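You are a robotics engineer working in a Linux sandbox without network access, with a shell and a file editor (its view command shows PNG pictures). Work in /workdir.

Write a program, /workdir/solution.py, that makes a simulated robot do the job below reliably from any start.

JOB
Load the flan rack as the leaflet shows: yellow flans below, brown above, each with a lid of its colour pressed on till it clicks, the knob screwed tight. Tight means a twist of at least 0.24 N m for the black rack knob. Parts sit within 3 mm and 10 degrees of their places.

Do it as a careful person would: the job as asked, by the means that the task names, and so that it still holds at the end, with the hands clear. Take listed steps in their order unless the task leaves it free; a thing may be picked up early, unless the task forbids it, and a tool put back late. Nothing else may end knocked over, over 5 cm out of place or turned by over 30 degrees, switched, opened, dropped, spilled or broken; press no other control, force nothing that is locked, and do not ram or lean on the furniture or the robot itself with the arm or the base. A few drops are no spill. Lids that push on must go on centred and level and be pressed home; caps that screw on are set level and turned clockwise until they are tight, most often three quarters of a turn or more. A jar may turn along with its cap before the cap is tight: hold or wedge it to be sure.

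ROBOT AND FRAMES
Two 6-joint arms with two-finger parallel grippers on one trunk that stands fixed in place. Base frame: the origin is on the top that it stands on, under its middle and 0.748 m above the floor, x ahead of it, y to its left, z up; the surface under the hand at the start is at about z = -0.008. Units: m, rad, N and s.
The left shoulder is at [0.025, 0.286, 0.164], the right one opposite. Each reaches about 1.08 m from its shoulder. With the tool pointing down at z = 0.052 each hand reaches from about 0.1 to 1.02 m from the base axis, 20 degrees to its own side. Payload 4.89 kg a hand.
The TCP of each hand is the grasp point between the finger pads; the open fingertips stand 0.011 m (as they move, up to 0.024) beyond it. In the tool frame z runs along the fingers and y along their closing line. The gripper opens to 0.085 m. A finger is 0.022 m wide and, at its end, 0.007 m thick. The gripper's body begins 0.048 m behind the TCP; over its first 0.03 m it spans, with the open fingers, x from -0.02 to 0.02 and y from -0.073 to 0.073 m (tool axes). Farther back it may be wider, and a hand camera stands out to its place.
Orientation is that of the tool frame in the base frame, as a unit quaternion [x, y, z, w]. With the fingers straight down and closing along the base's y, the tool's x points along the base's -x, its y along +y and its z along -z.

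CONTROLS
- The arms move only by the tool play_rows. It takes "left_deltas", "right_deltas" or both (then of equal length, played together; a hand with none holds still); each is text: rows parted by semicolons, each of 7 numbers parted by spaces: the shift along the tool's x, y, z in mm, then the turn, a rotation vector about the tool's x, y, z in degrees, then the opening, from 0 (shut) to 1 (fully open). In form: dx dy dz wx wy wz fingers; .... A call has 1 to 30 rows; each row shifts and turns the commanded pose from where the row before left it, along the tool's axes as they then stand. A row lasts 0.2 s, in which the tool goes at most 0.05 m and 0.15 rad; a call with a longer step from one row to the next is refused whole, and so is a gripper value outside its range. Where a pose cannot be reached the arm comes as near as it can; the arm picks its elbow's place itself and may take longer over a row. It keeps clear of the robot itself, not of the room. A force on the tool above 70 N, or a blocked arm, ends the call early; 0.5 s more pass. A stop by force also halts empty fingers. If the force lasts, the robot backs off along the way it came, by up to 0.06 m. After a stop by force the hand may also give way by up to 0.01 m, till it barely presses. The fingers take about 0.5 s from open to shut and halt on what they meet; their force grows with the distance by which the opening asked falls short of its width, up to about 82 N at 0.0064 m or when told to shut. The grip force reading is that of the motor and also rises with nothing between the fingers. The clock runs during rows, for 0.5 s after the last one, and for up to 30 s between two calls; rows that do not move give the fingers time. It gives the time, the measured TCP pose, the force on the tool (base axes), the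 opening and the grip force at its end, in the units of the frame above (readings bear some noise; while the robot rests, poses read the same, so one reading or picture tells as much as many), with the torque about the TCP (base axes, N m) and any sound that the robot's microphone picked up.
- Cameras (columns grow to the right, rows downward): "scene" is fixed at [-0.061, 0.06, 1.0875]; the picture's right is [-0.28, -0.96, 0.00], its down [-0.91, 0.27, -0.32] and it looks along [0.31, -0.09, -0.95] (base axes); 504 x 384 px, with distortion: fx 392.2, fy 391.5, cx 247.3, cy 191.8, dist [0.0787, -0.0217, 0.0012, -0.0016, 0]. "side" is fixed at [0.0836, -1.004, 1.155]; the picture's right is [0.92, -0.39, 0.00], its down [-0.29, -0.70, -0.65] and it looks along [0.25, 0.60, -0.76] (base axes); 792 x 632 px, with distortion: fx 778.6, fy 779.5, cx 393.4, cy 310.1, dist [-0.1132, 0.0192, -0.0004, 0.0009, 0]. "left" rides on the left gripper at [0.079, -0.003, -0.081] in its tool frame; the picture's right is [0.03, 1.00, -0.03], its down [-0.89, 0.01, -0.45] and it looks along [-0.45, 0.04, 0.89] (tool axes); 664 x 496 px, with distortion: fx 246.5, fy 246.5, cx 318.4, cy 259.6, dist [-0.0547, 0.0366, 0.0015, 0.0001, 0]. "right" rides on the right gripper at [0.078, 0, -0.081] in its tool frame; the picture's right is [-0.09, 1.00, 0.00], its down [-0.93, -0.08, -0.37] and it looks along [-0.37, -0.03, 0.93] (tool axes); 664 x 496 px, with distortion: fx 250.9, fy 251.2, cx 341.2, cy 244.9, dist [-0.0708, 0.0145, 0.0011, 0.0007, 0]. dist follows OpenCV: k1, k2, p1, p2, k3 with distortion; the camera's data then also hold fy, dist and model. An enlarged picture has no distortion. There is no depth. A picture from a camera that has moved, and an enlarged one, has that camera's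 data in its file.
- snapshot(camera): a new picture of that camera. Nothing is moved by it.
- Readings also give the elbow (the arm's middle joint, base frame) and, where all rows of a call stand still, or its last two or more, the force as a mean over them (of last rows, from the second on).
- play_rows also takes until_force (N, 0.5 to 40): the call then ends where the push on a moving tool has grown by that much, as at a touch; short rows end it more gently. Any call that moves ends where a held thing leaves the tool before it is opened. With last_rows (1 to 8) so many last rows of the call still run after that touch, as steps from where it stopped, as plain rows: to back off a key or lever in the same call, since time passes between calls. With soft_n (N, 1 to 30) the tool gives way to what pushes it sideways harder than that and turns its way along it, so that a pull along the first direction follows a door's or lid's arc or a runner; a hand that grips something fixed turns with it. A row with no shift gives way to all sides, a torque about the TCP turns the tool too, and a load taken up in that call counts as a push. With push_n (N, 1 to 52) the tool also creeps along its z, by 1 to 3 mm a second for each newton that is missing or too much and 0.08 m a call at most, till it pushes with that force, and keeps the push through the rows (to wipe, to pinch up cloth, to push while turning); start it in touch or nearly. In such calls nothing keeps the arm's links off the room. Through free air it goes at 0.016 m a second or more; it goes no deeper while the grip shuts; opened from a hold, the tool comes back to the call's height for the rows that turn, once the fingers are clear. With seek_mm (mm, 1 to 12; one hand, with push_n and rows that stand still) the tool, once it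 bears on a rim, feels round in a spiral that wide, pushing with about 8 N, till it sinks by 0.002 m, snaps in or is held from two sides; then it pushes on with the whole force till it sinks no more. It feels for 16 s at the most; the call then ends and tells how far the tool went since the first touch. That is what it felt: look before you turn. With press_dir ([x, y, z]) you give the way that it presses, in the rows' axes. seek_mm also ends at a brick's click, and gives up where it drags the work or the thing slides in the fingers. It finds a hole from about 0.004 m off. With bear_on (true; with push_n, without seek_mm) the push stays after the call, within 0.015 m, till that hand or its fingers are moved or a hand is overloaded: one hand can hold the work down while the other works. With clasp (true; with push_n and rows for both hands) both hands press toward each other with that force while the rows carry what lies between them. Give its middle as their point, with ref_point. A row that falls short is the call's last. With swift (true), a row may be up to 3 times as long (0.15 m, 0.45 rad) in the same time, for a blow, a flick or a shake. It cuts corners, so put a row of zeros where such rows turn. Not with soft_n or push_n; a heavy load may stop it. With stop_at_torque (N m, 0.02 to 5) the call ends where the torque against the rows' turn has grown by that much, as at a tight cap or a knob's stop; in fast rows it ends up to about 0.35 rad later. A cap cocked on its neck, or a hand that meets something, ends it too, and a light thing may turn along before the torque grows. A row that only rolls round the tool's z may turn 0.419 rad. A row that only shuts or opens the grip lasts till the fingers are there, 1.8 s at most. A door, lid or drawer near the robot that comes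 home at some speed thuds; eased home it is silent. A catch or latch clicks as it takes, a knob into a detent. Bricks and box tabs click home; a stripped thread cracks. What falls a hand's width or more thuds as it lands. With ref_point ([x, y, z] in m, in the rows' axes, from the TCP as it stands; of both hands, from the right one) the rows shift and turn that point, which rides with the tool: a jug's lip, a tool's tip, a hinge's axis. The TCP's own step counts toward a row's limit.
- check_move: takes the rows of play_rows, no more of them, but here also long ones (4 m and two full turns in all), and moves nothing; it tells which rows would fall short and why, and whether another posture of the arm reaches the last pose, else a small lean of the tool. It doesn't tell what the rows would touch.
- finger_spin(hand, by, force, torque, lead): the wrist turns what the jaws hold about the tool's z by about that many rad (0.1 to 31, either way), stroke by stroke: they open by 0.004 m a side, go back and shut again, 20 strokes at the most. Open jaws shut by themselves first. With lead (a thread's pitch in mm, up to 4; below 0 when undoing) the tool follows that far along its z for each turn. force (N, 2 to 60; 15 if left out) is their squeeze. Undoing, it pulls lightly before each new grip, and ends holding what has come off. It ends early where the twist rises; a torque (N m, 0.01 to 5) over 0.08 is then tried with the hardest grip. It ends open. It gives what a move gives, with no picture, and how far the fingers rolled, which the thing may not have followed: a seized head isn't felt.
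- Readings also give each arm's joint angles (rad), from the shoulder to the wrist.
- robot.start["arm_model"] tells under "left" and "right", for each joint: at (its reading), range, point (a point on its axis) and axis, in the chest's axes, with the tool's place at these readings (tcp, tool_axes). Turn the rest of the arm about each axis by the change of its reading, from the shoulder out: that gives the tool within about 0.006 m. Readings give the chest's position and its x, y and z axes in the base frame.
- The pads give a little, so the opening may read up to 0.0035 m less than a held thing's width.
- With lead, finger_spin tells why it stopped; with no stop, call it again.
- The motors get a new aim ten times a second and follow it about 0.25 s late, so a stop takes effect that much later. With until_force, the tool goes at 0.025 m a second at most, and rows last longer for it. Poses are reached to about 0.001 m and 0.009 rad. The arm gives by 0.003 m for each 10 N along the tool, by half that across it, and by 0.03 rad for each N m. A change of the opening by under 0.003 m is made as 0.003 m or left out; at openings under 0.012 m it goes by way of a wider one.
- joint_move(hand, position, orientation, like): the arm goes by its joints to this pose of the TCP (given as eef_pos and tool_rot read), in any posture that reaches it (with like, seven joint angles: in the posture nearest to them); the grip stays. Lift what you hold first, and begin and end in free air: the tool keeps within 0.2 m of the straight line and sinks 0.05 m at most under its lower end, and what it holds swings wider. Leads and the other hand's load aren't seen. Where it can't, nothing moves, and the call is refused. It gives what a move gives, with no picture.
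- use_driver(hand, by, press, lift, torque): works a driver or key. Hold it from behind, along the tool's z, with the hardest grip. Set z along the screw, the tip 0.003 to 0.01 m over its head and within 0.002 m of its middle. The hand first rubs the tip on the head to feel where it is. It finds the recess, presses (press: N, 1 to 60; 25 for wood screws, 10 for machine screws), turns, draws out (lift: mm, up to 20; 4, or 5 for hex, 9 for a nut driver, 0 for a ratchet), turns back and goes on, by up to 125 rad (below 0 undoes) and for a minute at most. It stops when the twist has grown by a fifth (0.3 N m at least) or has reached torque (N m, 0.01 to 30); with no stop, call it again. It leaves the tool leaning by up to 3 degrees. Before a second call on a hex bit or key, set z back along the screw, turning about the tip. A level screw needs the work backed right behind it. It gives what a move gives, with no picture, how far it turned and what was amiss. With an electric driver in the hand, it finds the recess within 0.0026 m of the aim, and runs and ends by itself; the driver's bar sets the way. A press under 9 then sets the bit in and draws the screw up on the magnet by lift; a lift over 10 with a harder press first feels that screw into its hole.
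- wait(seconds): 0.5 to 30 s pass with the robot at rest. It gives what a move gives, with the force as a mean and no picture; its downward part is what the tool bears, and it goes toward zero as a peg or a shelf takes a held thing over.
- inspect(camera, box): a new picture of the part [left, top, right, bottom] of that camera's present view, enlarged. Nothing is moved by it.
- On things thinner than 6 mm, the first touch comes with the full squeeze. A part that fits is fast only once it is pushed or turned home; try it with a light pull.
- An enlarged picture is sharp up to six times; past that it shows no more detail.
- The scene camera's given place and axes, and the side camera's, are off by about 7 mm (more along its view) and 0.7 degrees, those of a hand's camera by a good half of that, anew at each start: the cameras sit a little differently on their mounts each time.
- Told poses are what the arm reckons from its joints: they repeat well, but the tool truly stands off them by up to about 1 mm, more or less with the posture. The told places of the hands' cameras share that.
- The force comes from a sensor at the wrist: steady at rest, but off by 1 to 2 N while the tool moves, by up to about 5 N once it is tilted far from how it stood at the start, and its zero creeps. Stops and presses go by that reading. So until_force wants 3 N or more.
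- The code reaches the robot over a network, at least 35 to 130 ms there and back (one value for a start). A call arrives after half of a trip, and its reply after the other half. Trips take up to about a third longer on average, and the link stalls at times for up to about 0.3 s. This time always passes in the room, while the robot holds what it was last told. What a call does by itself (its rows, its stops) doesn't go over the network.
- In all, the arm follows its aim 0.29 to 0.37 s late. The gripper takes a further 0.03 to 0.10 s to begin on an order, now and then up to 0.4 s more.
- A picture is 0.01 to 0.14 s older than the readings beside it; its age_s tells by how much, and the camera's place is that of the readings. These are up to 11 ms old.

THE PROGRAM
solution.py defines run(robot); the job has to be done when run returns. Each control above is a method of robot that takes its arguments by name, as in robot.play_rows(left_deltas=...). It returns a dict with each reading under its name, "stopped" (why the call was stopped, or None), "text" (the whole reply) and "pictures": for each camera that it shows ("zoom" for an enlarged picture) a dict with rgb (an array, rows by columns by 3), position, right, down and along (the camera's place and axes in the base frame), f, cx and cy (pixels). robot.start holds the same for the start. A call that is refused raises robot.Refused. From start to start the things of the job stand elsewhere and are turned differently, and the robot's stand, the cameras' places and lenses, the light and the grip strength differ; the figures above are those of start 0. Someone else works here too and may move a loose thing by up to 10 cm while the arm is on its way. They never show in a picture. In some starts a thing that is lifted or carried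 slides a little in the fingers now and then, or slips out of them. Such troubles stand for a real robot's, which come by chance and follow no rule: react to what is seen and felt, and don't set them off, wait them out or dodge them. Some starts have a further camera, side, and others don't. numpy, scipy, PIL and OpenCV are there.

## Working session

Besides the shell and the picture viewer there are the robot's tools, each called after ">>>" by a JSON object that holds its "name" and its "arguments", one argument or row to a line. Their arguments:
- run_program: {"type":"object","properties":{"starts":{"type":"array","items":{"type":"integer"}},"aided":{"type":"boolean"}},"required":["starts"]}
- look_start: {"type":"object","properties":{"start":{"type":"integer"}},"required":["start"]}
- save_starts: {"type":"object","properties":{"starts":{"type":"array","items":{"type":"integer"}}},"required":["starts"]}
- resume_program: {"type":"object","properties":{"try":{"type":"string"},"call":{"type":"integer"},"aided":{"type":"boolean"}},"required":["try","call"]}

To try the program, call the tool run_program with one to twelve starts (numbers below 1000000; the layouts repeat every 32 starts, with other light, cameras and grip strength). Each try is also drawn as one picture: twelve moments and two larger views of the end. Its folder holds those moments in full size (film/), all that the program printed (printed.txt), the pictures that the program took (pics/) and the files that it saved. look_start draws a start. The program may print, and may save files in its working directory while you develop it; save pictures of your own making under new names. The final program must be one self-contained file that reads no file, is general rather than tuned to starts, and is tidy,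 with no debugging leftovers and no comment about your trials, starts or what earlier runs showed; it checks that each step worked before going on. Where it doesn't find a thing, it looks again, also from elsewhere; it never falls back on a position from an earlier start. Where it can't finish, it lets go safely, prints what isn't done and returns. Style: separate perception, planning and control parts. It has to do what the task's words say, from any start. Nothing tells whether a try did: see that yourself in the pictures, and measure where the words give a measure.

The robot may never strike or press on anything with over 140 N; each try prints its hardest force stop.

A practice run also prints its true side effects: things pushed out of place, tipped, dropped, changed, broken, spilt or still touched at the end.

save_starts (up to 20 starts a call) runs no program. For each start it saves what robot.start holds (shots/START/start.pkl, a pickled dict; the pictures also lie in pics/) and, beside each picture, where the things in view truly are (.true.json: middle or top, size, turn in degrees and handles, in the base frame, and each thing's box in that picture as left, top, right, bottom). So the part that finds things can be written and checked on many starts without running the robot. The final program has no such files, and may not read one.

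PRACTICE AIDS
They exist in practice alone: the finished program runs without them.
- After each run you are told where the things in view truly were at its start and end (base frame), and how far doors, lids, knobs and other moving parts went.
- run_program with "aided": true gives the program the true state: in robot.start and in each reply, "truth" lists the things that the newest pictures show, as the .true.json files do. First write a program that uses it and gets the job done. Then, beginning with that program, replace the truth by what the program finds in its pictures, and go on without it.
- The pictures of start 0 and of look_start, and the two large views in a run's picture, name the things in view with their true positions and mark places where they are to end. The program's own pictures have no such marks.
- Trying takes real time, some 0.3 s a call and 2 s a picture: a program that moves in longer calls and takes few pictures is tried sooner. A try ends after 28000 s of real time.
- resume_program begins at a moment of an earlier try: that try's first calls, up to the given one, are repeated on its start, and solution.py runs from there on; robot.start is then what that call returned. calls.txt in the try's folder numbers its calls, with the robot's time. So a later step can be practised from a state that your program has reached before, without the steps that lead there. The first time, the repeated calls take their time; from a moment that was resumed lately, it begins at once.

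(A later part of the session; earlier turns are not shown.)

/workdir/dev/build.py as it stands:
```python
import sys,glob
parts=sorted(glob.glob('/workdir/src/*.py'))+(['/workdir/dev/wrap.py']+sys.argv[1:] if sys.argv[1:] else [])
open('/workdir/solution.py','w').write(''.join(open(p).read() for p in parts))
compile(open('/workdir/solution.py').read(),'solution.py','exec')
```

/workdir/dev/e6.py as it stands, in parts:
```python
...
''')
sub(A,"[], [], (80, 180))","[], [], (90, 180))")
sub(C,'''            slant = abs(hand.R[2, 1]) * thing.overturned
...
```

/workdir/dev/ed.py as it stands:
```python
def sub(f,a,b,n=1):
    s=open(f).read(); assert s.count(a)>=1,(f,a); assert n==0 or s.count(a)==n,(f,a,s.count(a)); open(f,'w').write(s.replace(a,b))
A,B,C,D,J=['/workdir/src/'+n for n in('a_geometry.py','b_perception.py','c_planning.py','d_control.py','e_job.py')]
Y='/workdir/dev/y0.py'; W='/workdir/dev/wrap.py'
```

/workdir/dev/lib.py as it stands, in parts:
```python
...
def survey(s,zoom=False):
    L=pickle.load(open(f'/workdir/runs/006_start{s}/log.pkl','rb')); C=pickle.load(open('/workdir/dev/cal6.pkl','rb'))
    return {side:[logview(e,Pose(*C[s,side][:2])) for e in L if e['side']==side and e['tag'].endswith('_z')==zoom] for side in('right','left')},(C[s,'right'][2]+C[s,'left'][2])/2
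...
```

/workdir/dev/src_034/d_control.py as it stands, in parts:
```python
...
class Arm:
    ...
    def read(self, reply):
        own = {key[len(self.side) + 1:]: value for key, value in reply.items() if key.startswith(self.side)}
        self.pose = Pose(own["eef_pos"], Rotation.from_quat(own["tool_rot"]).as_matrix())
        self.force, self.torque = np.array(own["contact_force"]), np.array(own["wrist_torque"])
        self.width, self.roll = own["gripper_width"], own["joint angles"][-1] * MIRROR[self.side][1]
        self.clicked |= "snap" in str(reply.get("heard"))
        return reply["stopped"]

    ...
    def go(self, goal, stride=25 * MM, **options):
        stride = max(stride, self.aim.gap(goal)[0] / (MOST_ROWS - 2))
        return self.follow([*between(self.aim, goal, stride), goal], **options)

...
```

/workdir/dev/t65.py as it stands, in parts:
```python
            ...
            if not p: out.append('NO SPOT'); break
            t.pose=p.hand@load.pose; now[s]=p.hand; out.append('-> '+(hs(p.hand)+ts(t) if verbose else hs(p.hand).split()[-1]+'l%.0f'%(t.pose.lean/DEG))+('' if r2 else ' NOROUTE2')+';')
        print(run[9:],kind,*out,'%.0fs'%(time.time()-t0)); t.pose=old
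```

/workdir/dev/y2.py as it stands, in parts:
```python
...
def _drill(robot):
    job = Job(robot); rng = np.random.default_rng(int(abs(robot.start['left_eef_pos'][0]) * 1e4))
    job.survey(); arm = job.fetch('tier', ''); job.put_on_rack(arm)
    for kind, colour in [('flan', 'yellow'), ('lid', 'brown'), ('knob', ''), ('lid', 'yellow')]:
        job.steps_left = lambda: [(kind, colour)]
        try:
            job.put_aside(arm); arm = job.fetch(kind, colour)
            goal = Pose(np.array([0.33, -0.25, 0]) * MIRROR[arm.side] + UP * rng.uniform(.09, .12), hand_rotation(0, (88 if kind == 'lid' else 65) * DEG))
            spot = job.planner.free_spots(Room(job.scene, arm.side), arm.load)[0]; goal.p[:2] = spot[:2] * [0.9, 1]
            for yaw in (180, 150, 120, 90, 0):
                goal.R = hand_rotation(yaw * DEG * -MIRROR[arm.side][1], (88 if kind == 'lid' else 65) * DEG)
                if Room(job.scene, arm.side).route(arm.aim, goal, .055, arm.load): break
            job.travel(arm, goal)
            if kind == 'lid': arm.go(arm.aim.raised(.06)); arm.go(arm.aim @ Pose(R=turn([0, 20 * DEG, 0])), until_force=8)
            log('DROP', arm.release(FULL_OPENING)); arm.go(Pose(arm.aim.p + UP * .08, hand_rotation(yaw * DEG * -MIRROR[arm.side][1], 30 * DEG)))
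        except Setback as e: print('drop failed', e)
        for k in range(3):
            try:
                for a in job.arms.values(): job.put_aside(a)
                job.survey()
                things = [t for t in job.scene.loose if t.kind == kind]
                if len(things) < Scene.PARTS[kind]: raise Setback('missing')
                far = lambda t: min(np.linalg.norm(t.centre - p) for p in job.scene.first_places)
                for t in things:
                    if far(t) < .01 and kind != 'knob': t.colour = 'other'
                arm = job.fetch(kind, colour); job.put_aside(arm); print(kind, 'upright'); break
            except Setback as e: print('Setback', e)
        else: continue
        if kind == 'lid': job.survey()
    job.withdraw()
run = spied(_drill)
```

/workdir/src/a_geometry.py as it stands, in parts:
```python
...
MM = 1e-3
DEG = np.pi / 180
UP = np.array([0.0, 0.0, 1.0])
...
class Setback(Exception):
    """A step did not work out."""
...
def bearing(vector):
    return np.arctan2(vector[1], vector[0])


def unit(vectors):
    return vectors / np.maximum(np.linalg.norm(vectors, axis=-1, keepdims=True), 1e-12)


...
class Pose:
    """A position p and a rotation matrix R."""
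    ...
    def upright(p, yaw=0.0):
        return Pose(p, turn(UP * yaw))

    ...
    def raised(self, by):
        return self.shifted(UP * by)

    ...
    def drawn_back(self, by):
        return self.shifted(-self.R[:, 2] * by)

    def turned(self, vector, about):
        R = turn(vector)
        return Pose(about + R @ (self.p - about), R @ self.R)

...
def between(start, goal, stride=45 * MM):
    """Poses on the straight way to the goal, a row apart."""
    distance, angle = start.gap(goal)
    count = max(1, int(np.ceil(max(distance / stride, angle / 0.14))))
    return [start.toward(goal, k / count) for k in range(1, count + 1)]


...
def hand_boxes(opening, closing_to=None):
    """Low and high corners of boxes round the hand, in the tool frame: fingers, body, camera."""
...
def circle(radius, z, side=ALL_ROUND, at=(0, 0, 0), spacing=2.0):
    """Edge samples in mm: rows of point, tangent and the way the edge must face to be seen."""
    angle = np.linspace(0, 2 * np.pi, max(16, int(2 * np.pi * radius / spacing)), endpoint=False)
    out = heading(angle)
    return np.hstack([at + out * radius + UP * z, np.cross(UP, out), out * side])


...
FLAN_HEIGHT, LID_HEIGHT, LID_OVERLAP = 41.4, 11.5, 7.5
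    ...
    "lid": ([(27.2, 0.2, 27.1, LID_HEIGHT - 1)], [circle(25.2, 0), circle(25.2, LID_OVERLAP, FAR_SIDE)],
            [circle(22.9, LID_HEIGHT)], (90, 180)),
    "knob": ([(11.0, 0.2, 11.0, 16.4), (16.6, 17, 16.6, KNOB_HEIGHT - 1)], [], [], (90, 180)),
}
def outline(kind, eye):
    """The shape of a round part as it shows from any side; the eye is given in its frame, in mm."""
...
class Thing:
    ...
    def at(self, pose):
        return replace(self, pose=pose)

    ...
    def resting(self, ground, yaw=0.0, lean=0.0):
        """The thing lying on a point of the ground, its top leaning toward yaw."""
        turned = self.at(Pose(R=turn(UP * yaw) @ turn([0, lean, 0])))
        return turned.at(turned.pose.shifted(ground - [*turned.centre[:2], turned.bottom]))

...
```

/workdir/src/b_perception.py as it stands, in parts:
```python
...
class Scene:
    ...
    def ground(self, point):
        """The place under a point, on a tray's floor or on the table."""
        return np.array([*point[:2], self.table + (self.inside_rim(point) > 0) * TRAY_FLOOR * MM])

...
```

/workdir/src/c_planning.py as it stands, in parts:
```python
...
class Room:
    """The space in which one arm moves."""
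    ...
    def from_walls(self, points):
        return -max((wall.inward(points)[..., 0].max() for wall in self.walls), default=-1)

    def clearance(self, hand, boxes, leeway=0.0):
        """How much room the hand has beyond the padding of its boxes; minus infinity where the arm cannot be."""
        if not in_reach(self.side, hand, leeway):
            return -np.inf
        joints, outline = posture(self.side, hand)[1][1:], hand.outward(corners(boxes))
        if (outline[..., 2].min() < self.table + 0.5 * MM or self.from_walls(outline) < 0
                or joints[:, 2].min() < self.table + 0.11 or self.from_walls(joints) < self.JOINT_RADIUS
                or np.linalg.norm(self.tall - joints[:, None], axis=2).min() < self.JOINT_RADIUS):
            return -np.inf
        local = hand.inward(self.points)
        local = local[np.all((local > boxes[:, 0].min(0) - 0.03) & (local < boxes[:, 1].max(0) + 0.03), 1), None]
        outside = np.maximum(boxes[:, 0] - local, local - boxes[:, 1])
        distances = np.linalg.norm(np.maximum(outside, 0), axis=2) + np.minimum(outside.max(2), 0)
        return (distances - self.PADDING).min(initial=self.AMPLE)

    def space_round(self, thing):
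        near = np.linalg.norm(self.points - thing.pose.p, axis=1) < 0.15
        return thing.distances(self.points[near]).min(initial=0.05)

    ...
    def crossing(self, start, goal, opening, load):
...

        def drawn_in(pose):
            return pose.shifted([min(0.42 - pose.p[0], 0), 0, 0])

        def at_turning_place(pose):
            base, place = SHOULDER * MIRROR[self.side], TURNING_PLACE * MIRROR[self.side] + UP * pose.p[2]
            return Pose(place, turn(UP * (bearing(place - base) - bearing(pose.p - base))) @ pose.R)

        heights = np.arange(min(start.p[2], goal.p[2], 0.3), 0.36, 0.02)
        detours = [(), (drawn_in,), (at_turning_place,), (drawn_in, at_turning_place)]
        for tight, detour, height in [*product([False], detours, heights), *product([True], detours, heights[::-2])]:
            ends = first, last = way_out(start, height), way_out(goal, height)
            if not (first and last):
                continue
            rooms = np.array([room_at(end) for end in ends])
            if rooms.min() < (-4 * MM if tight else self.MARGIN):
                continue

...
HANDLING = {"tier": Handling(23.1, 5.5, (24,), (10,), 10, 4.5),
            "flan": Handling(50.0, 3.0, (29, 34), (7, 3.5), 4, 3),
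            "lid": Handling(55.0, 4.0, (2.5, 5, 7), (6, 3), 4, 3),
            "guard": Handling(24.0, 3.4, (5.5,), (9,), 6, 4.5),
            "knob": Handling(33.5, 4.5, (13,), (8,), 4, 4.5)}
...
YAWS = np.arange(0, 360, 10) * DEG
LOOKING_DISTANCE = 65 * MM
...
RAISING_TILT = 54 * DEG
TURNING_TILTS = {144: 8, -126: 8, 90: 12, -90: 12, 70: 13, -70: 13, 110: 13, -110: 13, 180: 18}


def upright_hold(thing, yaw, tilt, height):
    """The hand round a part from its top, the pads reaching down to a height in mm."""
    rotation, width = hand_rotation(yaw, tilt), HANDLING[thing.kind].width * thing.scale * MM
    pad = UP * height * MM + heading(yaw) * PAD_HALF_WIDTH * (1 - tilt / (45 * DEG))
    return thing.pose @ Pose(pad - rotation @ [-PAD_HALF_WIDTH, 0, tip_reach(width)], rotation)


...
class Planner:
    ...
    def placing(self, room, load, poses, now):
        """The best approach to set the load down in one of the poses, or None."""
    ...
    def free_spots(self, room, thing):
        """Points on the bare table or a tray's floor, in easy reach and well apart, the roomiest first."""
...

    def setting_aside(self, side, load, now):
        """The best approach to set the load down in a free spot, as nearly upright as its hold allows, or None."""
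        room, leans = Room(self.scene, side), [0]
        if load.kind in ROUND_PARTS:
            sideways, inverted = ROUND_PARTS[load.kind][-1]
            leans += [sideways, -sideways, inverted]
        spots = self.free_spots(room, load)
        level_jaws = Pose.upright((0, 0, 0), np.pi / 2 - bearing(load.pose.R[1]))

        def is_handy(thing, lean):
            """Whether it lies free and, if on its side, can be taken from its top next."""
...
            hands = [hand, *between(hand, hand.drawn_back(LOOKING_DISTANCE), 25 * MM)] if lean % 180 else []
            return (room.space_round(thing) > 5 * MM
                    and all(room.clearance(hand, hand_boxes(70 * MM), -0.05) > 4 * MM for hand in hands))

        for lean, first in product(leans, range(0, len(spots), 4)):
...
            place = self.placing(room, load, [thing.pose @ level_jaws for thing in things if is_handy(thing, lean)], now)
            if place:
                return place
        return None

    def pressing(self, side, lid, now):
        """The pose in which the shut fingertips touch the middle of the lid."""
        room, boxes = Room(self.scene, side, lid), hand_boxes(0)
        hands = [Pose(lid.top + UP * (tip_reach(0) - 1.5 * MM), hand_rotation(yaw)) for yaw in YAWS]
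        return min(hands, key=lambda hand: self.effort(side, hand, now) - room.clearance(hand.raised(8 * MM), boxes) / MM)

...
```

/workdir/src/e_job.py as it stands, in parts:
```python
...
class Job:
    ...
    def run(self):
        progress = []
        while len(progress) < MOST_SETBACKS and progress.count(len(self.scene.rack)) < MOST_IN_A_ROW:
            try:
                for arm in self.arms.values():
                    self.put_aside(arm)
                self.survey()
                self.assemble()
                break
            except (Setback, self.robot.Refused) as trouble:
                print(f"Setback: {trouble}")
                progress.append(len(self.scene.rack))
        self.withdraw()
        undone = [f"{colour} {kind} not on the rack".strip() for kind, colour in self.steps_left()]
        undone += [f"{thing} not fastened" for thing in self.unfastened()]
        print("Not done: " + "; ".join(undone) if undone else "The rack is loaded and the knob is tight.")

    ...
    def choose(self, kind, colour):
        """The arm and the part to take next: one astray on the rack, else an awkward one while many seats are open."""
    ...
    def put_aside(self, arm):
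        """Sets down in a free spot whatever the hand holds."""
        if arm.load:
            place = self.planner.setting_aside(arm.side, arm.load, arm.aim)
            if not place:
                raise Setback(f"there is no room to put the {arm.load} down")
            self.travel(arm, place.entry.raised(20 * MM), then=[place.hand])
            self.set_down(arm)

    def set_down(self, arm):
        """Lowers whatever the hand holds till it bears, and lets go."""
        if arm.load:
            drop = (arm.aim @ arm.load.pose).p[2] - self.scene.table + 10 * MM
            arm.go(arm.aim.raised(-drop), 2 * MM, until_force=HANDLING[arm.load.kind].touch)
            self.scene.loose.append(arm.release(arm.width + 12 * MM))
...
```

```bash
cd /workdir && f=runs/035_start26/dev.txt; sed -n '277,289p;362,373p' $f | cut -c1-170; f=runs/035_start2/dev.txt; grep -n "DROP\|OVERT\|PRINT\|== PICK\|aside\|overturned" $f | cut -c1-130 | sed -n 3,40p;  f=runs/035_start12/dev.txt; grep -n "DROP\|OVERT\|PRINT\|== PICK\|aside\|overturned" $f | cut -c1-130 | grep -v lid | sed -n 3,40p
```

```text
#225 t437  right=1 (172.2 -21.1 19.6 y-9.7 t54.4) F [2.2 2.1 4.2] T [-0.3  -0.21  0.37] w53.2 g26  
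#226 t438  right=3 (172.3 -21.1 34.3 y-9.6 t54.4) F [2.5 1.4 4.2] T [-0.26 -0.26  0.27] w53.2 g26  
    aside (463.0 -218.4 31.0 y99.9 t-35.2) brown lid c(460.0 -200.0 22.5) az100 l90 b-4.1 s0.71 cl 8.0 cpu 100
#228 t447  right=30 (462.7 -218.7 96.0 y99.4 t-35.1) F [1.7 0.1 2.3] T [-0.2   0.18  0.22] w53.2 g26  
#229 t448  right=4 (462.9 -218.4 64.1 y99.9 t-35.1) F [2.  0.4 2.4] T [-0.23  0.21  0.22] w53.2 g26  
#230 t452  right=29 until_force=4 (463.3 -218.6 31.4 y99.9 t-35.1) F [ 1.4 -0.4  3.9] T [-0.25  0.07  0.14] w53.2 g26 STOP<row 15 (right hand): touch ~> 
#231 t453  right=1 (463.2 -218.6 31.4 y99.9 t-35.1) F [1.7 0.  3. ] T [-0.24  0.14  0.19] w65.3 g0  
    grasp brown lid right (457.2 -182.6 30.8 y-79.9 t-36.1) op 65 cl 5.2 cost 1.2
== PICK brown lid right (461.2 -205.7 22.9 y90.5 l90.1) cpu 100
    grasp brown lid right (457.2 -182.6 30.8 y-79.9 t-36.1) op 65 cl 5.2 cost 1.2
#233 t460  right=29 (449.6 -144.6 83.5 y-79.7 t-36.2) F [ 0.3 -2.2 -0.7] T [0.18 0.02 0.02] w65.3 g0  
#234 pic 64 right f221
PRINT Setback the brown lid is not where it was
#295 t576  right=1 (441.7 -185.3 21.1 y-0.0 t-35.7) F [-0.7 -3.4 -0.9] T [ 0.44 -0.21  0.3 ] w52.5 g26  
#296 t578  right=3 (441.6 -185.2 35.9 y-0.0 t-35.7) F [-0.3 -3.3 -2.1] T [ 0.42 -0.22  0.27] w52.5 g26  
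    aside (457.0 -180.6 28.2 y100.0 t53.9) brown lid c(460.0 -200.0 22.5) az-80 l90 b-4.1 s0.64 cl 3.3 cpu 134
#298 t588  right=29 (457.8 -179.9 61.4 y100.0 t53.9) F [ 0.2 -2.9 -0.9] T [0.15 0.01 0.  ] w52.5 g26  
#299 t592  right=30 until_force=4 (457.2 -180.0 27.6 y100.0 t53.9) F [ 0.9 -2.1  0.2] T [ 0.13  0.05 -0.05] w52.5 g26 STOP<row 16 (right hand): touch ~> 
#300 t593  right=1 (457.2 -180.0 27.5 y99.8 t53.9) F [ 0.7 -2.2 -0.1] T [ 0.17  0.06 -0.03] w64.5 g0  
    grasp brown lid right (463.3 -217.1 29.9 y99.9 t-36.0) op 65 cl 7.7 cost 0.8
== PICK brown lid right (459.3 -194.0 22.0 y99.9 l90.0) cpu 134
    grasp brown lid right (463.3 -217.1 29.9 y99.9 t-36.0) op 65 cl 7.7 cost 0.8
#302 t597  right=17 (469.8 -255.5 82.5 y100.2 t-36.2) F [1.2 0.6 2.7] T [-0.3   0.12  0.15] w64.5 g0  
#303 pic 85 right f221
PRINT Setback the brown lid is not where it was
109:DROP yellow flan
166:  OVERTURNED yellow flan c(142.5 142.2 20.7) az3 l83 b-3.5 s0.71
171:== PICK yellow flan left (121.4 141.3 18.2 y2.4 l83.4) cpu 75
176:    overturned yellow flan c(141.6 141.6 21.4) az3 l84 b-2.9 s0.71 moved [-0.91 -0.59  0.7 ]
181:    overturned yellow flan c(142.9 141.8 22.0) az3 l84 b-2.3 s0.83 moved [1.32 0.12 0.58]
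184:    aside (474.3 74.5 46.6 y-140.0 t53.8) yellow flan c(480.0 80.0 18.2) az179 l0 b-3.1 s0.71 cl 10.4 cpu 76
190:== PICK yellow flan right (481.1 81.1 -1.1 y40.1 l0.2) cpu 77
204:    aside (441.3 -420.1 47.6 y-0.0 t0.1) yellow flan c(440.0 -420.0 18.3) az124 l0 b-3.1 s0.71 cl 20.0 cpu 79
209:PRINT flan upright
213:== PICK brown lid right (212.5 -263.9 2.9 y-0.0 l0.0) cpu 81
229:DROP brown lid
287:== PICK brown lid right (389.4 -378.5 -3.1 y-0.0 l0.0) cpu 111
295:    overturned brown lid c(388.9 -378.6 3.3) az168 l180 b-2.8 s0.84 moved [-0.61  0.09  0.32]
300:    overturned brown lid c(388.7 -378.4 3.0) az170 l180 b-3.0 s0.77 moved [-0.22  0.2  -0.3 ]
303:    aside (479.6 59.5 19.9 y-10.0 t0.3) brown lid c(480.0 60.0 2.9) az-10 l180 b-3.1 s0.68 cl 20.0 cpu 118
309:== PICK brown lid left (480.6 59.8 8.3 y-139.3 l179.9) cpu 119
315:    overturned brown lid c(479.3 59.4 3.4) az158 l180 b-2.6 s0.76 moved [-1.37 -0.38  1.01]
320:    overturned brown lid c(479.0 59.3 3.5) az170 l180 b-2.7 s0.75 moved [-0.26 -0.12  0.08]
324:    aside (178.4 143.7 30.7 y9.7 t53.9) brown lid c(160.0 140.0 25.5) az-170 l90 b-3.1 s0.68 cl 7.3 cpu 124
329:== PICK brown lid left (166.8 141.9 25.8 y10.0 l90.0) cpu 124
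333:PRINT Setback the brown lid is not where it was
391:== PICK brown lid left (129.4 134.2 -3.1 y0.0 l0.0) cpu 151
397:    overturned brown lid c(128.3 133.7 3.4) az15 l179 b-2.8 s0.84 moved [0.67 0.24 0.46]
403:    overturned brown lid c(128.1 133.1 2.9) az-99 l180 b-3.2 s0.85 moved [-0.27 -0.59 -0.54]
407:    overturned brown lid c(128.3 133.6 2.9) az-117 l179 b-3.4 s0.86 moved [0.2  0.48 0.03]
411:    aside (143.3 137.4 32.4 y9.8 t-36.0) brown lid c(160.0 140.0 25.6) az10 l90 b-3.1 s0.68 cl 17.9 cpu 157
416:== PICK brown lid left (154.6 138.2 24.8 y-70.1 l90.1) cpu 157
421:PRINT Setback the brown lid is not where it was
480:== PICK brown lid left (188.7 156.9 -3.1 y-0.0 l0.0) cpu 183
486:    overturned brown lid c(187.5 155.9 3.4) az10 l179 b-2.9 s0.78 moved [-0.42  0.3   0.75]
488:PRINT Setback the left arm finds no clear way
490:== PICK knob right (414.8 -211.6 -3.1 y-0.0 l0.0) cpu 192
505:DROP knob
562:  OVERTURNED knob c(394.8 -335.6 12.3) az-109 l75 b-3.7 s0.70
565:== PICK knob right (399.4 -322.2 8.4 y-108.8 l74.7) cpu 239
572:    overturned knob c(394.8 -335.6 12.5) az-109 l73 b-3.3 s0.72 moved [ 0.01 -0.04  0.23]
573:    overturned knob c(392.5 -341.3 13.6) az70 l114 b-8.3 s0.36 moved [-2.3  -5.7   1.11]
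577:    overturned knob c(395.1 -335.7 12.0) az-110 l71 b-3.5 s0.78 moved [ 0.26 -0.07 -0.51]
103:DROP yellow flan
163:== PICK yellow flan left (468.5 207.7 -2.9 y-0.0 l0.0) cpu 58
175:    aside (159.9 139.7 48.0 y-120.0 t0.0) yellow flan c(160.0 140.0 17.4) az0 l0 b-2.9 s0.78 cl 20.0 cpu 60
179:PRINT flan upright
196:PRINT drop failed the right arm finds no clear way
328:== PICK knob right (423.1 -70.7 -2.9 y0.0 l0.0) cpu 123
344:DROP knob
399:  OVERTURNED knob c(344.4 -132.5 18.5) az-171 l179 b4.3 s0.67
402:== PICK knob right (344.7 -132.5 32.4 y17.9 l178.8) cpu 173
408:    overturned knob c(345.6 -131.2 22.3) az-143 l178 b7.7 s0.62 moved [1.22 1.38 3.73]
414:    overturned knob c(344.8 -131.8 20.3) az-167 l179 b6.1 s0.67 moved [-0.82 -0.62 -2.  ]
419:    aside (438.5 -91.4 23.4 y80.1 t-35.8) knob c(440.0 -80.0 13.6) az80 l90 b-2.9 s0.67 cl 12.4 cpu 176
425:== PICK knob left (437.5 -93.5 14.5 y120.1 l90.0) cpu 176
431:    overturned knob c(438.0 -79.4 13.0) az79 l87 b-3.4 s0.73 moved [-1.89  0.34 -1.59]
432:    overturned knob c(439.8 -70.6 11.6) az-93 l99 b-6.9 s0.36 moved [ 1.74  8.81 -1.37]
437:    overturned knob c(438.1 -79.1 13.3) az80 l88 b-3.1 s0.81 moved [0.09 0.37 0.36]
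440:    aside (518.4 288.6 32.4 y-100.0 t54.6) knob c(520.0 300.0 11.0) az89 l0 b-2.9 s0.67 cl 11.7 cpu 178
445:== PICK knob left (519.0 300.2 -2.6 y120.3 l0.1) cpu 178
457:    aside (500.2 240.9 34.4 y-100.0 t0.3) knob c(500.0 240.0 11.1) az17 l0 b-2.9 s0.67 cl 15.2 cpu 179
461:PRINT knob upright
483:PRINT drop failed the right arm finds no clear way
```

```bash
cd /workdir/dev && export OMP_NUM_THREADS=1 OPENBLAS_NUM_THREADS=1 && cat > e8.py <<'E'
from ed import *
s=open(C).read(); a=s.index('    def setting_aside('); b=s.index('    def pressing(')
open(C,'w').write(s[:a]+'''    def setting_aside(self, side, load, now):
        """The best approach to set the load down in a free spot, as nearly upright as its hold allows, or None."""
        room, stances = Room(self.scene, side), [(0, 0)]
        if load.kind in QUARTER_TURNS:
            stances += [(lean * way, lift) for (lean, lift), way in product(QUARTER_TURNS[load.kind], (1, -1))] + [(180, 0)]
        spots, boxes = self.free_spots(room, load), hand_boxes(70 * MM)
        level_jaws = Pose.upright((0, 0, 0), np.pi / 2 - bearing(load.pose.R[1]))

        def can_be_raised(thing, lean):
            hand = upright_hold(thing, np.pi * (lean > 0), RAISING_TILT, HANDLING[thing.kind].heights[0])
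            hands = [hand, *between(hand, hand.drawn_back(LOOKING_DISTANCE), 25 * MM)]
            return all(room.clearance(hand, boxes, -0.05) > 4 * MM for hand in hands)

        for (lean, lift), first in product(stances, range(0, len(spots), 4)):
            things = [load.resting(spot, yaw, lean * DEG) for spot, yaw in product(spots[first:first + 4], YAWS)]
            poses = [thing.pose.raised(lift * MM) @ level_jaws for thing in things
                     if room.space_round(thing) > (20 if lift else 5) * MM
                     and (lift or lean in (0, 180) or can_be_raised(thing, lean))]
            if place := self.placing(room, load, poses, now):
                return place
        return None

'''+s[b:])
sub(C,'''TURNING_TILTS = {144: 8, -126: 8, 90: 12, -90: 12, 70: 13, -70: 13, 110: 13, -110: 13, 180: 18}
''','''TURNING_TILTS = {-120: 6, -126: 8, 90: 12, -90: 12, 70: 13, -70: 13, 110: 13, -110: 13, 144: 16, 180: 17}
# Leans in degrees and heights in mm at which it is let go on the way. A lid does not stand on its edge: it tips over.
QUARTER_TURNS = {"flan": [(85, 0)], "knob": [(90, 0)], "lid": [(60, 20), (60, 32), (60, 45)]}
''')
sub(C,'''        if (outline[..., 2].min() < self.table + 0.5 * MM or self.from_walls(outline) < 0''','''        if ((outline[..., 2].min(1) - self.PADDING).min() < self.table - 1 * MM or self.from_walls(outline) < 0''')
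sub(A,"[circle(22.9, LID_HEIGHT)], (90, 180))","[circle(22.9, LID_HEIGHT)], (180,))")
sub(A,"[], [], (90, 180))","[], [], (80, 180))")
sub(J,'''            self.put_aside(arm)
        raise Setback(f"the {thing} cannot be stood up")''','''            self.put_aside(arm)
            if kind == "lid":
                self.survey()
        raise Setback(f"the {thing} cannot be stood up")''')
sub(J,'''            self.set_down(arm)

    def set_down(self, arm):
        """Lowers whatever the hand holds till it bears, and lets go."""
        if arm.load:
            drop = (arm.aim @ arm.load.pose).p[2] - self.scene.table + 10 * MM
            arm.go(arm.aim.raised(-drop), 2 * MM,''','''            self.set_down(arm, arm.aim.p[2] - place.hand.p[2] + 4 * MM)

    def set_down(self, arm, at_most=np.inf):
        """Lowers whatever the hand holds till it bears, and lets go."""
        if arm.load:
            drop = min(arm.load.at(arm.aim @ arm.load.pose).bottom - self.scene.table + 10 * MM, at_most)
            arm.go(arm.aim.raised(-drop), 2 * MM,''')
sub('t65.py',"now[s]=p.hand; out","now[s]=p.hand; b=t.bottom-sc.table; t.pose=t.resting(sc.ground(t.centre)).pose if kind=='lid' and t.pose.lean<1.3 else t.pose; out.append('h%.0f'%(b/MM)); out")
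E
python e8.py; timeout 550 python t65.py '03[34]_start[3456]*' 1 > o0.txt; grep -c OK o0.txt; grep -v "OK" o0.txt | cut -c1-200; grep "NO" o0.txt; awk -F';' '{print NF-1}' o0.txt | sort | uniq -c; grep lid o0.txt | head -12
```

```text
72
53 lid rt60) cl9 NOROUTE1 h32 -> t-60)l0 NOROUTE2; OK 12s
     33 1
     39 2
33 lid rt60) cl5 h26 -> t-60)l0; OK 2s
34 lid rt60) cl3 h32 -> t-60)l0; OK 3s
35 lid rt54) cl4 h45 -> t-66)l0; OK 5s
38 lid rt54) cl4 h45 -> t-66)l0; OK 4s
40 lid rt54) cl3 h45 -> t-66)l0; OK 5s
42 lid rt60) cl5 h26 -> t-60)l0; OK 1s
43 lid rt60) cl4 h26 -> t-60)l0; OK 2s
44 lid rt54) cl4 h45 -> t-66)l0; OK 4s
45 lid rt60) cl3 h32 -> t-60)l0; OK 3s
46 lid rt60) cl0 h26 -> t-60)l0; OK 2s
47 lid rt54) cl0 h45 -> t-66)l0; OK 4s
51 lid rt60) cl3 h26 -> t-60)l0; OK 2s
```

```bash
cd /workdir/dev && export OMP_NUM_THREADS=1 OPENBLAS_NUM_THREADS=1 && python - <<'E'
from ed import *
sub(C,'''        def drawn_in(pose):''','''        def straightened(pose):
            return pose.turned(unit(np.cross(UP, pose.R[:, 2])) * (np.pi - pose.lean), pose.p)

        def drawn_in(pose):''')
sub(C,"(drawn_in, at_turning_place)]","(drawn_in, at_turning_place), (straightened, drawn_in)]")
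sub('y2.py',"[('flan', 'yellow'), ('lid', 'brown'), ('knob', ''), ('lid', 'yellow')]","[('lid', 'brown'), ('lid', 'yellow')]")
sub('y2.py',"""                for t in things:
                    if far(t) < .01 and kind != 'knob': t.colour = 'other'
""","""                def only_moved(kind, colour):
                    keep = [(t, t.colour) for t in job.scene.loose]
                    for t, c in keep: t.colour = 'other' if far(t) < .01 and kind != 'knob' else c
                    try: return Job.choose(job, kind, colour)
                    finally:
                        for t, c in keep: t.colour = c
                job.choose = only_moved
""")
sub('y2.py',"""        else: continue
        if kind == 'lid': job.survey()
""","""        job.__dict__.pop('choose', None)
""")
E
(timeout 550 python t65.py '03[34]_start[3456]*' 1 > o0.txt & timeout 550 python t65.py '03[04]_start*' 2 > o1.txt; wait); cat o0.txt o1.txt | grep -v "OK" | cut -c1-200; grep "NO" o0.txt o1.txt; cd .. && python dev/build.py dev/y0.py dev/y2.py
```

```text
o0.txt:53 lid rt60) cl9 NOROUTE1 h32 -> t-60)l0 NOROUTE2; OK 14s
```

>>> {"name": "run_program", "arguments": {
  "starts": [2,7,26,20]
}}

```text
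start 2: the program ran to its end; ended at 886 s after 447 calls; force stops 0; side effects: none; picture: runs/036_start2/film.png
truly, at the start (base frame, m): rack foot middle [0.268, -0.108, 0.073], turned -3.0 degrees; three-cup tier middle [0.58, 0.148, 0.025], turned -167.0 degrees; three-cup tier middle [0.467, -0.438, 0.025], turned -112.0 degrees; egg flan middle [0.368, 0.042, 0.024], turned -70.0 degrees; egg flan middle [0.305, 0.106, 0.024], turned -132.0 degrees; egg flan middle [0.27, 0.049, 0.024], turned 115.0 degrees; coffee flan middle [0.395, 0.213, 0.024], turned 125.0 degrees; coffee flan middle [0.28, 0.23, 0.024], turned -39.0 degrees; coffee flan middle [0.378, 0.136, 0.024], turned 10.0 degrees; spoked lid guard middle [0.455, -0.071, 0.006], turned -100.0 degrees; yellow flan lid middle [0.305, -0.449, 0.009], turned 134.0 degrees; yellow flan lid middle [0.223, -0.364, 0.009], turned -101.0 degrees; yellow flan lid middle [0.31, -0.29, 0.009], turned -58.0 degrees; brown flan lid middle [0.205, -0.471, 0.009], turned 4.0 degrees; brown flan lid middle [0.297, -0.379, 0.009], turned 114.0 degrees; brown flan lid middle [0.212, -0.264, 0.009], turned 51.0 degrees
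truly, at the end (base frame, m): rack foot middle [0.268, -0.108, 0.073], turned -3.0 degrees; three-cup tier middle [0.58, 0.148, 0.025], turned -167.0 degrees; three-cup tier middle [0.277, -0.114, 0.037], turned -123.0 degrees; egg flan middle [0.368, 0.042, 0.024], turned -70.0 degrees; egg flan middle [0.305, 0.106, 0.024], turned -132.0 degrees; egg flan middle [0.27, 0.049, 0.024], turned 115.0 degrees; coffee flan middle [0.395, 0.213, 0.024], turned 125.0 degrees; coffee flan middle [0.28, 0.23, 0.024], turned -39.0 degrees; coffee flan middle [0.378, 0.136, 0.024], turned 10.0 degrees; spoked lid guard middle [0.455, -0.071, 0.006], turned -100.0 degrees; yellow flan lid middle [0.305, -0.449, 0.009], turned 134.0 degrees; yellow flan lid middle [0.42, -0.32, 0.003], turned 81.0 degrees; yellow flan lid middle [0.31, -0.29, 0.009], turned -58.0 degrees; brown flan lid middle [0.205, -0.471, 0.009], turned 4.0 degrees; brown flan lid middle [0.297, -0.379, 0.009], turned 114.0 degrees; brown flan lid middle [0.44, -0.419, 0.003], turned -44.0 degrees
#294 lid upright
#445 lid upright

start 7: the program ran to its end; ended at 592 s after 301 calls; force stops 0; side effects: none; picture: runs/036_start7/film.png
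truly, at the start (base frame, m): rack foot middle [0.303, -0.022, 0.068], turned -71.0 degrees; three-cup tier middle [0.525, 0.348, 0.02], turned -54.0 degrees; three-cup tier middle [0.626, -0.274, 0.02], turned 142.0 degrees; egg flan middle [0.322, 0.348, 0.02], turned 87.0 degrees; egg flan middle [0.221, 0.3, 0.02], turned 55.0 degrees; egg flan middle [0.221, 0.117, 0.02], turned -27.0 degrees; coffee flan middle [0.218, 0.201, 0.02], turned 73.0 degrees; coffee flan middle [0.291, 0.247, 0.02], turned 20.0 degrees; coffee flan middle [0.333, 0.161, 0.02], turned 84.0 degrees; spoked lid guard middle [0.457, 0.037, 0.002], turned -76.0 degrees; yellow flan lid middle [0.428, -0.172, 0.005], turned -133.0 degrees; yellow flan lid middle [0.439, -0.384, 0.005], turned 147.0 degrees; yellow flan lid middle [0.397, -0.251, 0.005], turned 175.0 degrees; brown flan lid middle [0.339, -0.394, 0.005], turned 134.0 degrees; brown flan lid middle [0.236, -0.247, -0.001], turned 20.0 degrees; brown flan lid middle [0.333, -0.204, 0.005], turned -141.0 degrees
truly, at the end (base frame, m): rack foot middle [0.304, -0.021, 0.068], turned -71.0 degrees; three-cup tier middle [0.315, -0.017, 0.032], turned -72.0 degrees; three-cup tier middle [0.626, -0.274, 0.02], turned 142.0 degrees; egg flan middle [0.322, 0.348, 0.02], turned 87.0 degrees; egg flan middle [0.221, 0.3, 0.02], turned 55.0 degrees; egg flan middle [0.221, 0.117, 0.02], turned -27.0 degrees; coffee flan middle [0.218, 0.201, 0.02], turned 73.0 degrees; coffee flan middle [0.291, 0.247, 0.02], turned 20.0 degrees; coffee flan middle [0.333, 0.161, 0.02], turned 84.0 degrees; spoked lid guard middle [0.457, 0.037, 0.002], turned -76.0 degrees; yellow flan lid middle [0.428, -0.172, 0.005], turned -133.0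 degrees; yellow flan lid middle [0.439, -0.384, 0.005], turned 147.0 degrees; yellow flan lid middle [0.38, -0.3, 0.005], turned 85.0 degrees; brown flan lid middle [0.339, -0.4, 0.005], turned 131.0 degrees; brown flan lid middle [0.178, -0.14, -0.001], turned -168.0 degrees; brown flan lid middle [0.333, -0.204, 0.005], turned -141.0 degrees
#218 lid upright
#299 lid upright

start 26: the program ran to its end; ended at 931 s after 460 calls; force stops 0; side effects: none; picture: runs/036_start26/film.png
truly, at the start (base frame, m): rack foot middle [0.313, 0.053, 0.067], turned -99.0 degrees; three-cup tier middle [0.547, 0.35, 0.022], turned -40.0 degrees; three-cup tier middle [0.557, -0.333, 0.022], turned 3.0 degrees; egg flan middle [0.348, 0.182, 0.022], turned -91.0 degrees; egg flan middle [0.269, 0.266, 0.022], turned 29.0 degrees; egg flan middle [0.247, 0.385, 0.022], turned 127.0 degrees; coffee flan middle [0.369, 0.335, 0.022], turned 33.0 degrees; coffee flan middle [0.366, 0.27, 0.022], turned -81.0 degrees; coffee flan middle [0.271, 0.196, 0.022], turned 132.0 degrees; spoked lid guard middle [0.45, 0.113, 0.004], turned -93.0 degrees; yellow flan lid middle [0.175, -0.322, 0.001], turned 88.0 degrees; yellow flan lid middle [0.365, -0.119, 0.007], turned 124.0 degrees; yellow flan lid middle [0.359, -0.321, 0.007], turned -135.0 degrees; brown flan lid middle [0.249, -0.156, 0.007], turned 25.0 degrees; brown flan lid middle [0.258, -0.237, 0.007], turned -133.0 degrees; brown flan lid middle [0.34, -0.243, 0.007], turned -27.0 degrees
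truly, at the end (base frame, m): rack foot middle [0.313, 0.053, 0.067], turned -99.0 degrees; three-cup tier middle [0.547, 0.35, 0.022], turned -40.0 degrees; three-cup tier middle [0.309, 0.064, 0.033], turned 22.0 degrees; egg flan middle [0.348, 0.182, 0.022], turned -91.0 degrees; egg flan middle [0.269, 0.266, 0.022], turned 29.0 degrees; egg flan middle [0.247, 0.385, 0.022], turned 127.0 degrees; coffee flan middle [0.369, 0.335, 0.022], turned 33.0 degrees; coffee flan middle [0.366, 0.27, 0.022], turned -81.0 degrees; coffee flan middle [0.271, 0.196, 0.022], turned 132.0 degrees; spoked lid guard middle [0.45, 0.113, 0.004], turned -93.0 degrees; yellow flan lid middle [0.18, 0.0, 0.001], turned -95.0 degrees; yellow flan lid middle [0.365, -0.119, 0.007], turned 124.0 degrees; yellow flan lid middle [0.359, -0.321, 0.007], turned -135.0 degrees; brown flan lid middle [0.248, -0.156, 0.007], turned 25.0 degrees; brown flan lid middle [0.07, -0.021, 0.001], turned -167.0 degrees; brown flan lid middle [0.34, -0.243, 0.007], turned -27.0 degrees
#81 drop failed the brown lid slipped out of the fingers
#137 Setback the brown lid is not where it was
#193 Setback the brown lid is not where it was
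#249 Setback the brown lid is not where it was
#458 lid upright

start 20: the program ran to its end; ended at 454 s after 212 calls; force stops 0; side effects: none; picture: runs/036_start20/film.png
truly, at the start (base frame, m): rack foot middle [0.239, 0.049, 0.074], turned -98.0 degrees; three-cup tier middle [0.491, 0.34, 0.026], turned -15.0 degrees; three-cup tier middle [0.486, -0.336, 0.026], turned 89.0 degrees; egg flan middle [0.194, 0.217, 0.026], turned -116.0 degrees; egg flan middle [0.334, 0.368, 0.026], turned -102.0 degrees; egg flan middle [0.316, 0.279, 0.026], turned -12.0 degrees; coffee flan middle [0.236, 0.406, 0.026], turned -69.0 degrees; coffee flan middle [0.297, 0.16, 0.026], turned -138.0 degrees; coffee flan middle [0.213, 0.311, 0.026], turned -119.0 degrees; spoked lid guard middle [0.381, 0.037, 0.007], turned -119.0 degrees; yellow flan lid middle [0.098, -0.28, 0.004], turned -177.0 degrees; yellow flan lid middle [0.222, -0.291, 0.011], turned -154.0 degrees; yellow flan lid middle [0.162, -0.094, 0.011], turned -18.0 degrees; brown flan lid middle [0.289, -0.261, 0.011], turned -90.0 degrees; brown flan lid middle [0.281, -0.172, 0.011], turned -132.0 degrees; brown flan lid middle [0.277, -0.076, 0.011], turned 83.0 degrees
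truly, at the end (base frame, m): rack foot middle [0.24, 0.048, 0.074], turned -98.0 degrees; three-cup tier middle [0.236, 0.058, 0.038], turned 22.0 degrees; three-cup tier middle [0.486, -0.336, 0.026], turned 89.0 degrees; egg flan middle [0.194, 0.217, 0.026], turned -116.0 degrees; egg flan middle [0.334, 0.368, 0.026], turned -102.0 degrees; egg flan middle [0.316, 0.279, 0.026], turned -12.0 degrees; coffee flan middle [0.236, 0.406, 0.026], turned -69.0 degrees; coffee flan middle [0.297, 0.16, 0.026], turned -138.0 degrees; coffee flan middle [0.213, 0.311, 0.026], turned -119.0 degrees; spoked lid guard middle [0.381, 0.037, 0.007], turned -119.0 degrees; yellow flan lid middle [0.4, -0.22, 0.004], turned -107.0 degrees; yellow flan lid middle [0.222, -0.291, 0.011], turned -154.0 degrees; yellow flan lid middle [0.162, -0.094, 0.011], turned -18.0 degrees; brown flan lid middle [0.289, -0.261, 0.011], turned -90.0 degrees; brown flan lid middle [0.24, -0.179, 0.011], turned -130.0 degrees; brown flan lid middle [0.277, -0.076, 0.011], turned 83.0 degrees
#73 drop failed the brown lid is not where it was
#135 lid upright
#144 drop failed the right arm finds no clear way
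#210 lid upright
```

```bash
cd /workdir; wc -l src/*.py; ls dev | head -100; grep -n -E "== PICK|PRINT|OVERTURNED|overturned|aside|DROP" runs/036_start26/dev.txt | cut -c1-200 | tail -40
```

```text
  337 src/a_geometry.py
  652 src/b_perception.py
  377 src/c_planning.py
   89 src/d_control.py
  398 src/e_job.py
 1853 total
a.txt
b.txt
base0.py
build.py
cal0.py
cal6.pkl
corr8.pkl
ctx.sh
ds.py
e1.py
e2.py
e3.py
e4.py
e5.py
e6.py
e7.py
e8.py
ed.py
exp.py
fix.pkl
lib.py
m.png
m0.png
m1.png
m2.png
meas.py
meas2.py
meas3.py
mont.py
o0.txt
o1.txt
picks.pkl
sc0.png
sc1.png
sc2.png
sc3.png
showlog.py
sp.py
sq.py
sr.py
src_021
src_028
src_034
summ.py
summ2.py
t1.py
t10.py
t11.py
t12.py
t13.py
t14.py
t15.py
t16.py
t17.py
t18.py
t19.py
t2.py
t20.py
t21.py
t22.py
t23.py
t23a.txt
t23b.txt
t24.py
t25.py
t26.py
t27.py
t28.py
t28a.txt
t28b.txt
t29.py
t3.py
t30.py
t31.py
t31_0.npy
t31_1.npy
t32.py
t33.py
t34.py
t35.py
t36.py
t37.py
t38.py
t39.py
t4.py
t40.py
t41.py
t42.py
t43.py
t44.py
t44b.py
t45.py
t46.py
t47.py
t48.py
t49.py
t5.py
t50.py
t6.py
t60.py
59:== PICK tier right (557.1 -343.7 -4.3 y92.9 l0.0) cpu 30
88:== PICK brown lid right (258.1 -236.4 1.7 y-0.0 l0.0) cpu 40
101:PRINT drop failed the brown lid slipped out of the fingers
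157:== PICK brown lid right (70.4 -20.8 -4.3 y-0.0 l0.0) cpu 71
168:    overturned brown lid c(68.1 -22.4 1.6) az-49 l177 b-5.4 s0.22 moved [-2.18 -1.5   0.33]
169:PRINT Setback the brown lid is not where it was
225:== PICK brown lid right (70.5 -20.9 -4.3 y0.0 l0.0) cpu 94
236:    overturned brown lid c(66.7 -23.6 7.1) az-134 l178 b0.5 s0.23 moved [-3.83 -2.45  5.84]
237:PRINT Setback the brown lid is not where it was
293:== PICK brown lid right (70.5 -20.8 -4.3 y-0.0 l0.0) cpu 117
304:    overturned brown lid c(65.0 -24.5 3.7) az-86 l178 b-2.8 s0.26 moved [-5.4  -3.63  2.41]
305:PRINT Setback the brown lid is not where it was
310:== PICK yellow lid right (175.6 -321.9 -4.3 y-0.0 l0.0) cpu 123
326:DROP yellow lid
383:== PICK yellow lid right (209.0 8.0 -4.3 y-0.0 l0.0) cpu 160
390:    overturned yellow lid c(207.9 7.1 1.1) az180 l180 b-4.5 s0.79 moved [-0.31 -0.02 -0.28]
395:    overturned yellow lid c(207.9 7.3 1.3) az-117 l180 b-4.3 s0.79 moved [-0.05  0.13  0.28]
399:    overturned yellow lid c(207.5 7.2 1.6) az-130 l180 b-4.1 s0.74 moved [-0.38 -0.08  0.23]
403:    aside (455.1 -144.0 22.1 y40.0 t-36.4) yellow lid c(460.0 -140.0 1.3) az43 l180 b-4.3 s0.64 cl 9.5 cpu 168
461:== PICK yellow lid right (460.0 -139.5 -4.3 y-0.0 l0.0) cpu 192
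468:    overturned yellow lid c(460.0 -139.9 1.2) az160 l180 b-4.4 s0.86 moved [-0.38  0.05 -0.15]
473:    overturned yellow lid c(459.7 -140.0 1.3) az-152 l180 b-4.4 s0.82 moved [-0.36 -0.07  0.08]
477:    overturned yellow lid c(459.8 -140.0 1.2) az-122 l180 b-4.6 s0.92 moved [ 0.11 -0.03 -0.13]
480:    aside (313.4 -161.4 57.2 y-70.0 t-65.6) yellow lid c(320.0 -180.0 59.6) az-70 l60 b33.7 s0.57 cl 5.1 cpu 199
538:== PICK yellow lid right (302.3 -149.9 1.7 y-0.0 l0.0) cpu 223
552:    aside (179.8 -0.3 18.1 y0.0 t0.2) yellow lid c(180.0 0.0 1.3) az-61 l0 b-4.3 s0.56 cl 20.0 cpu 227
556:PRINT lid upright
```

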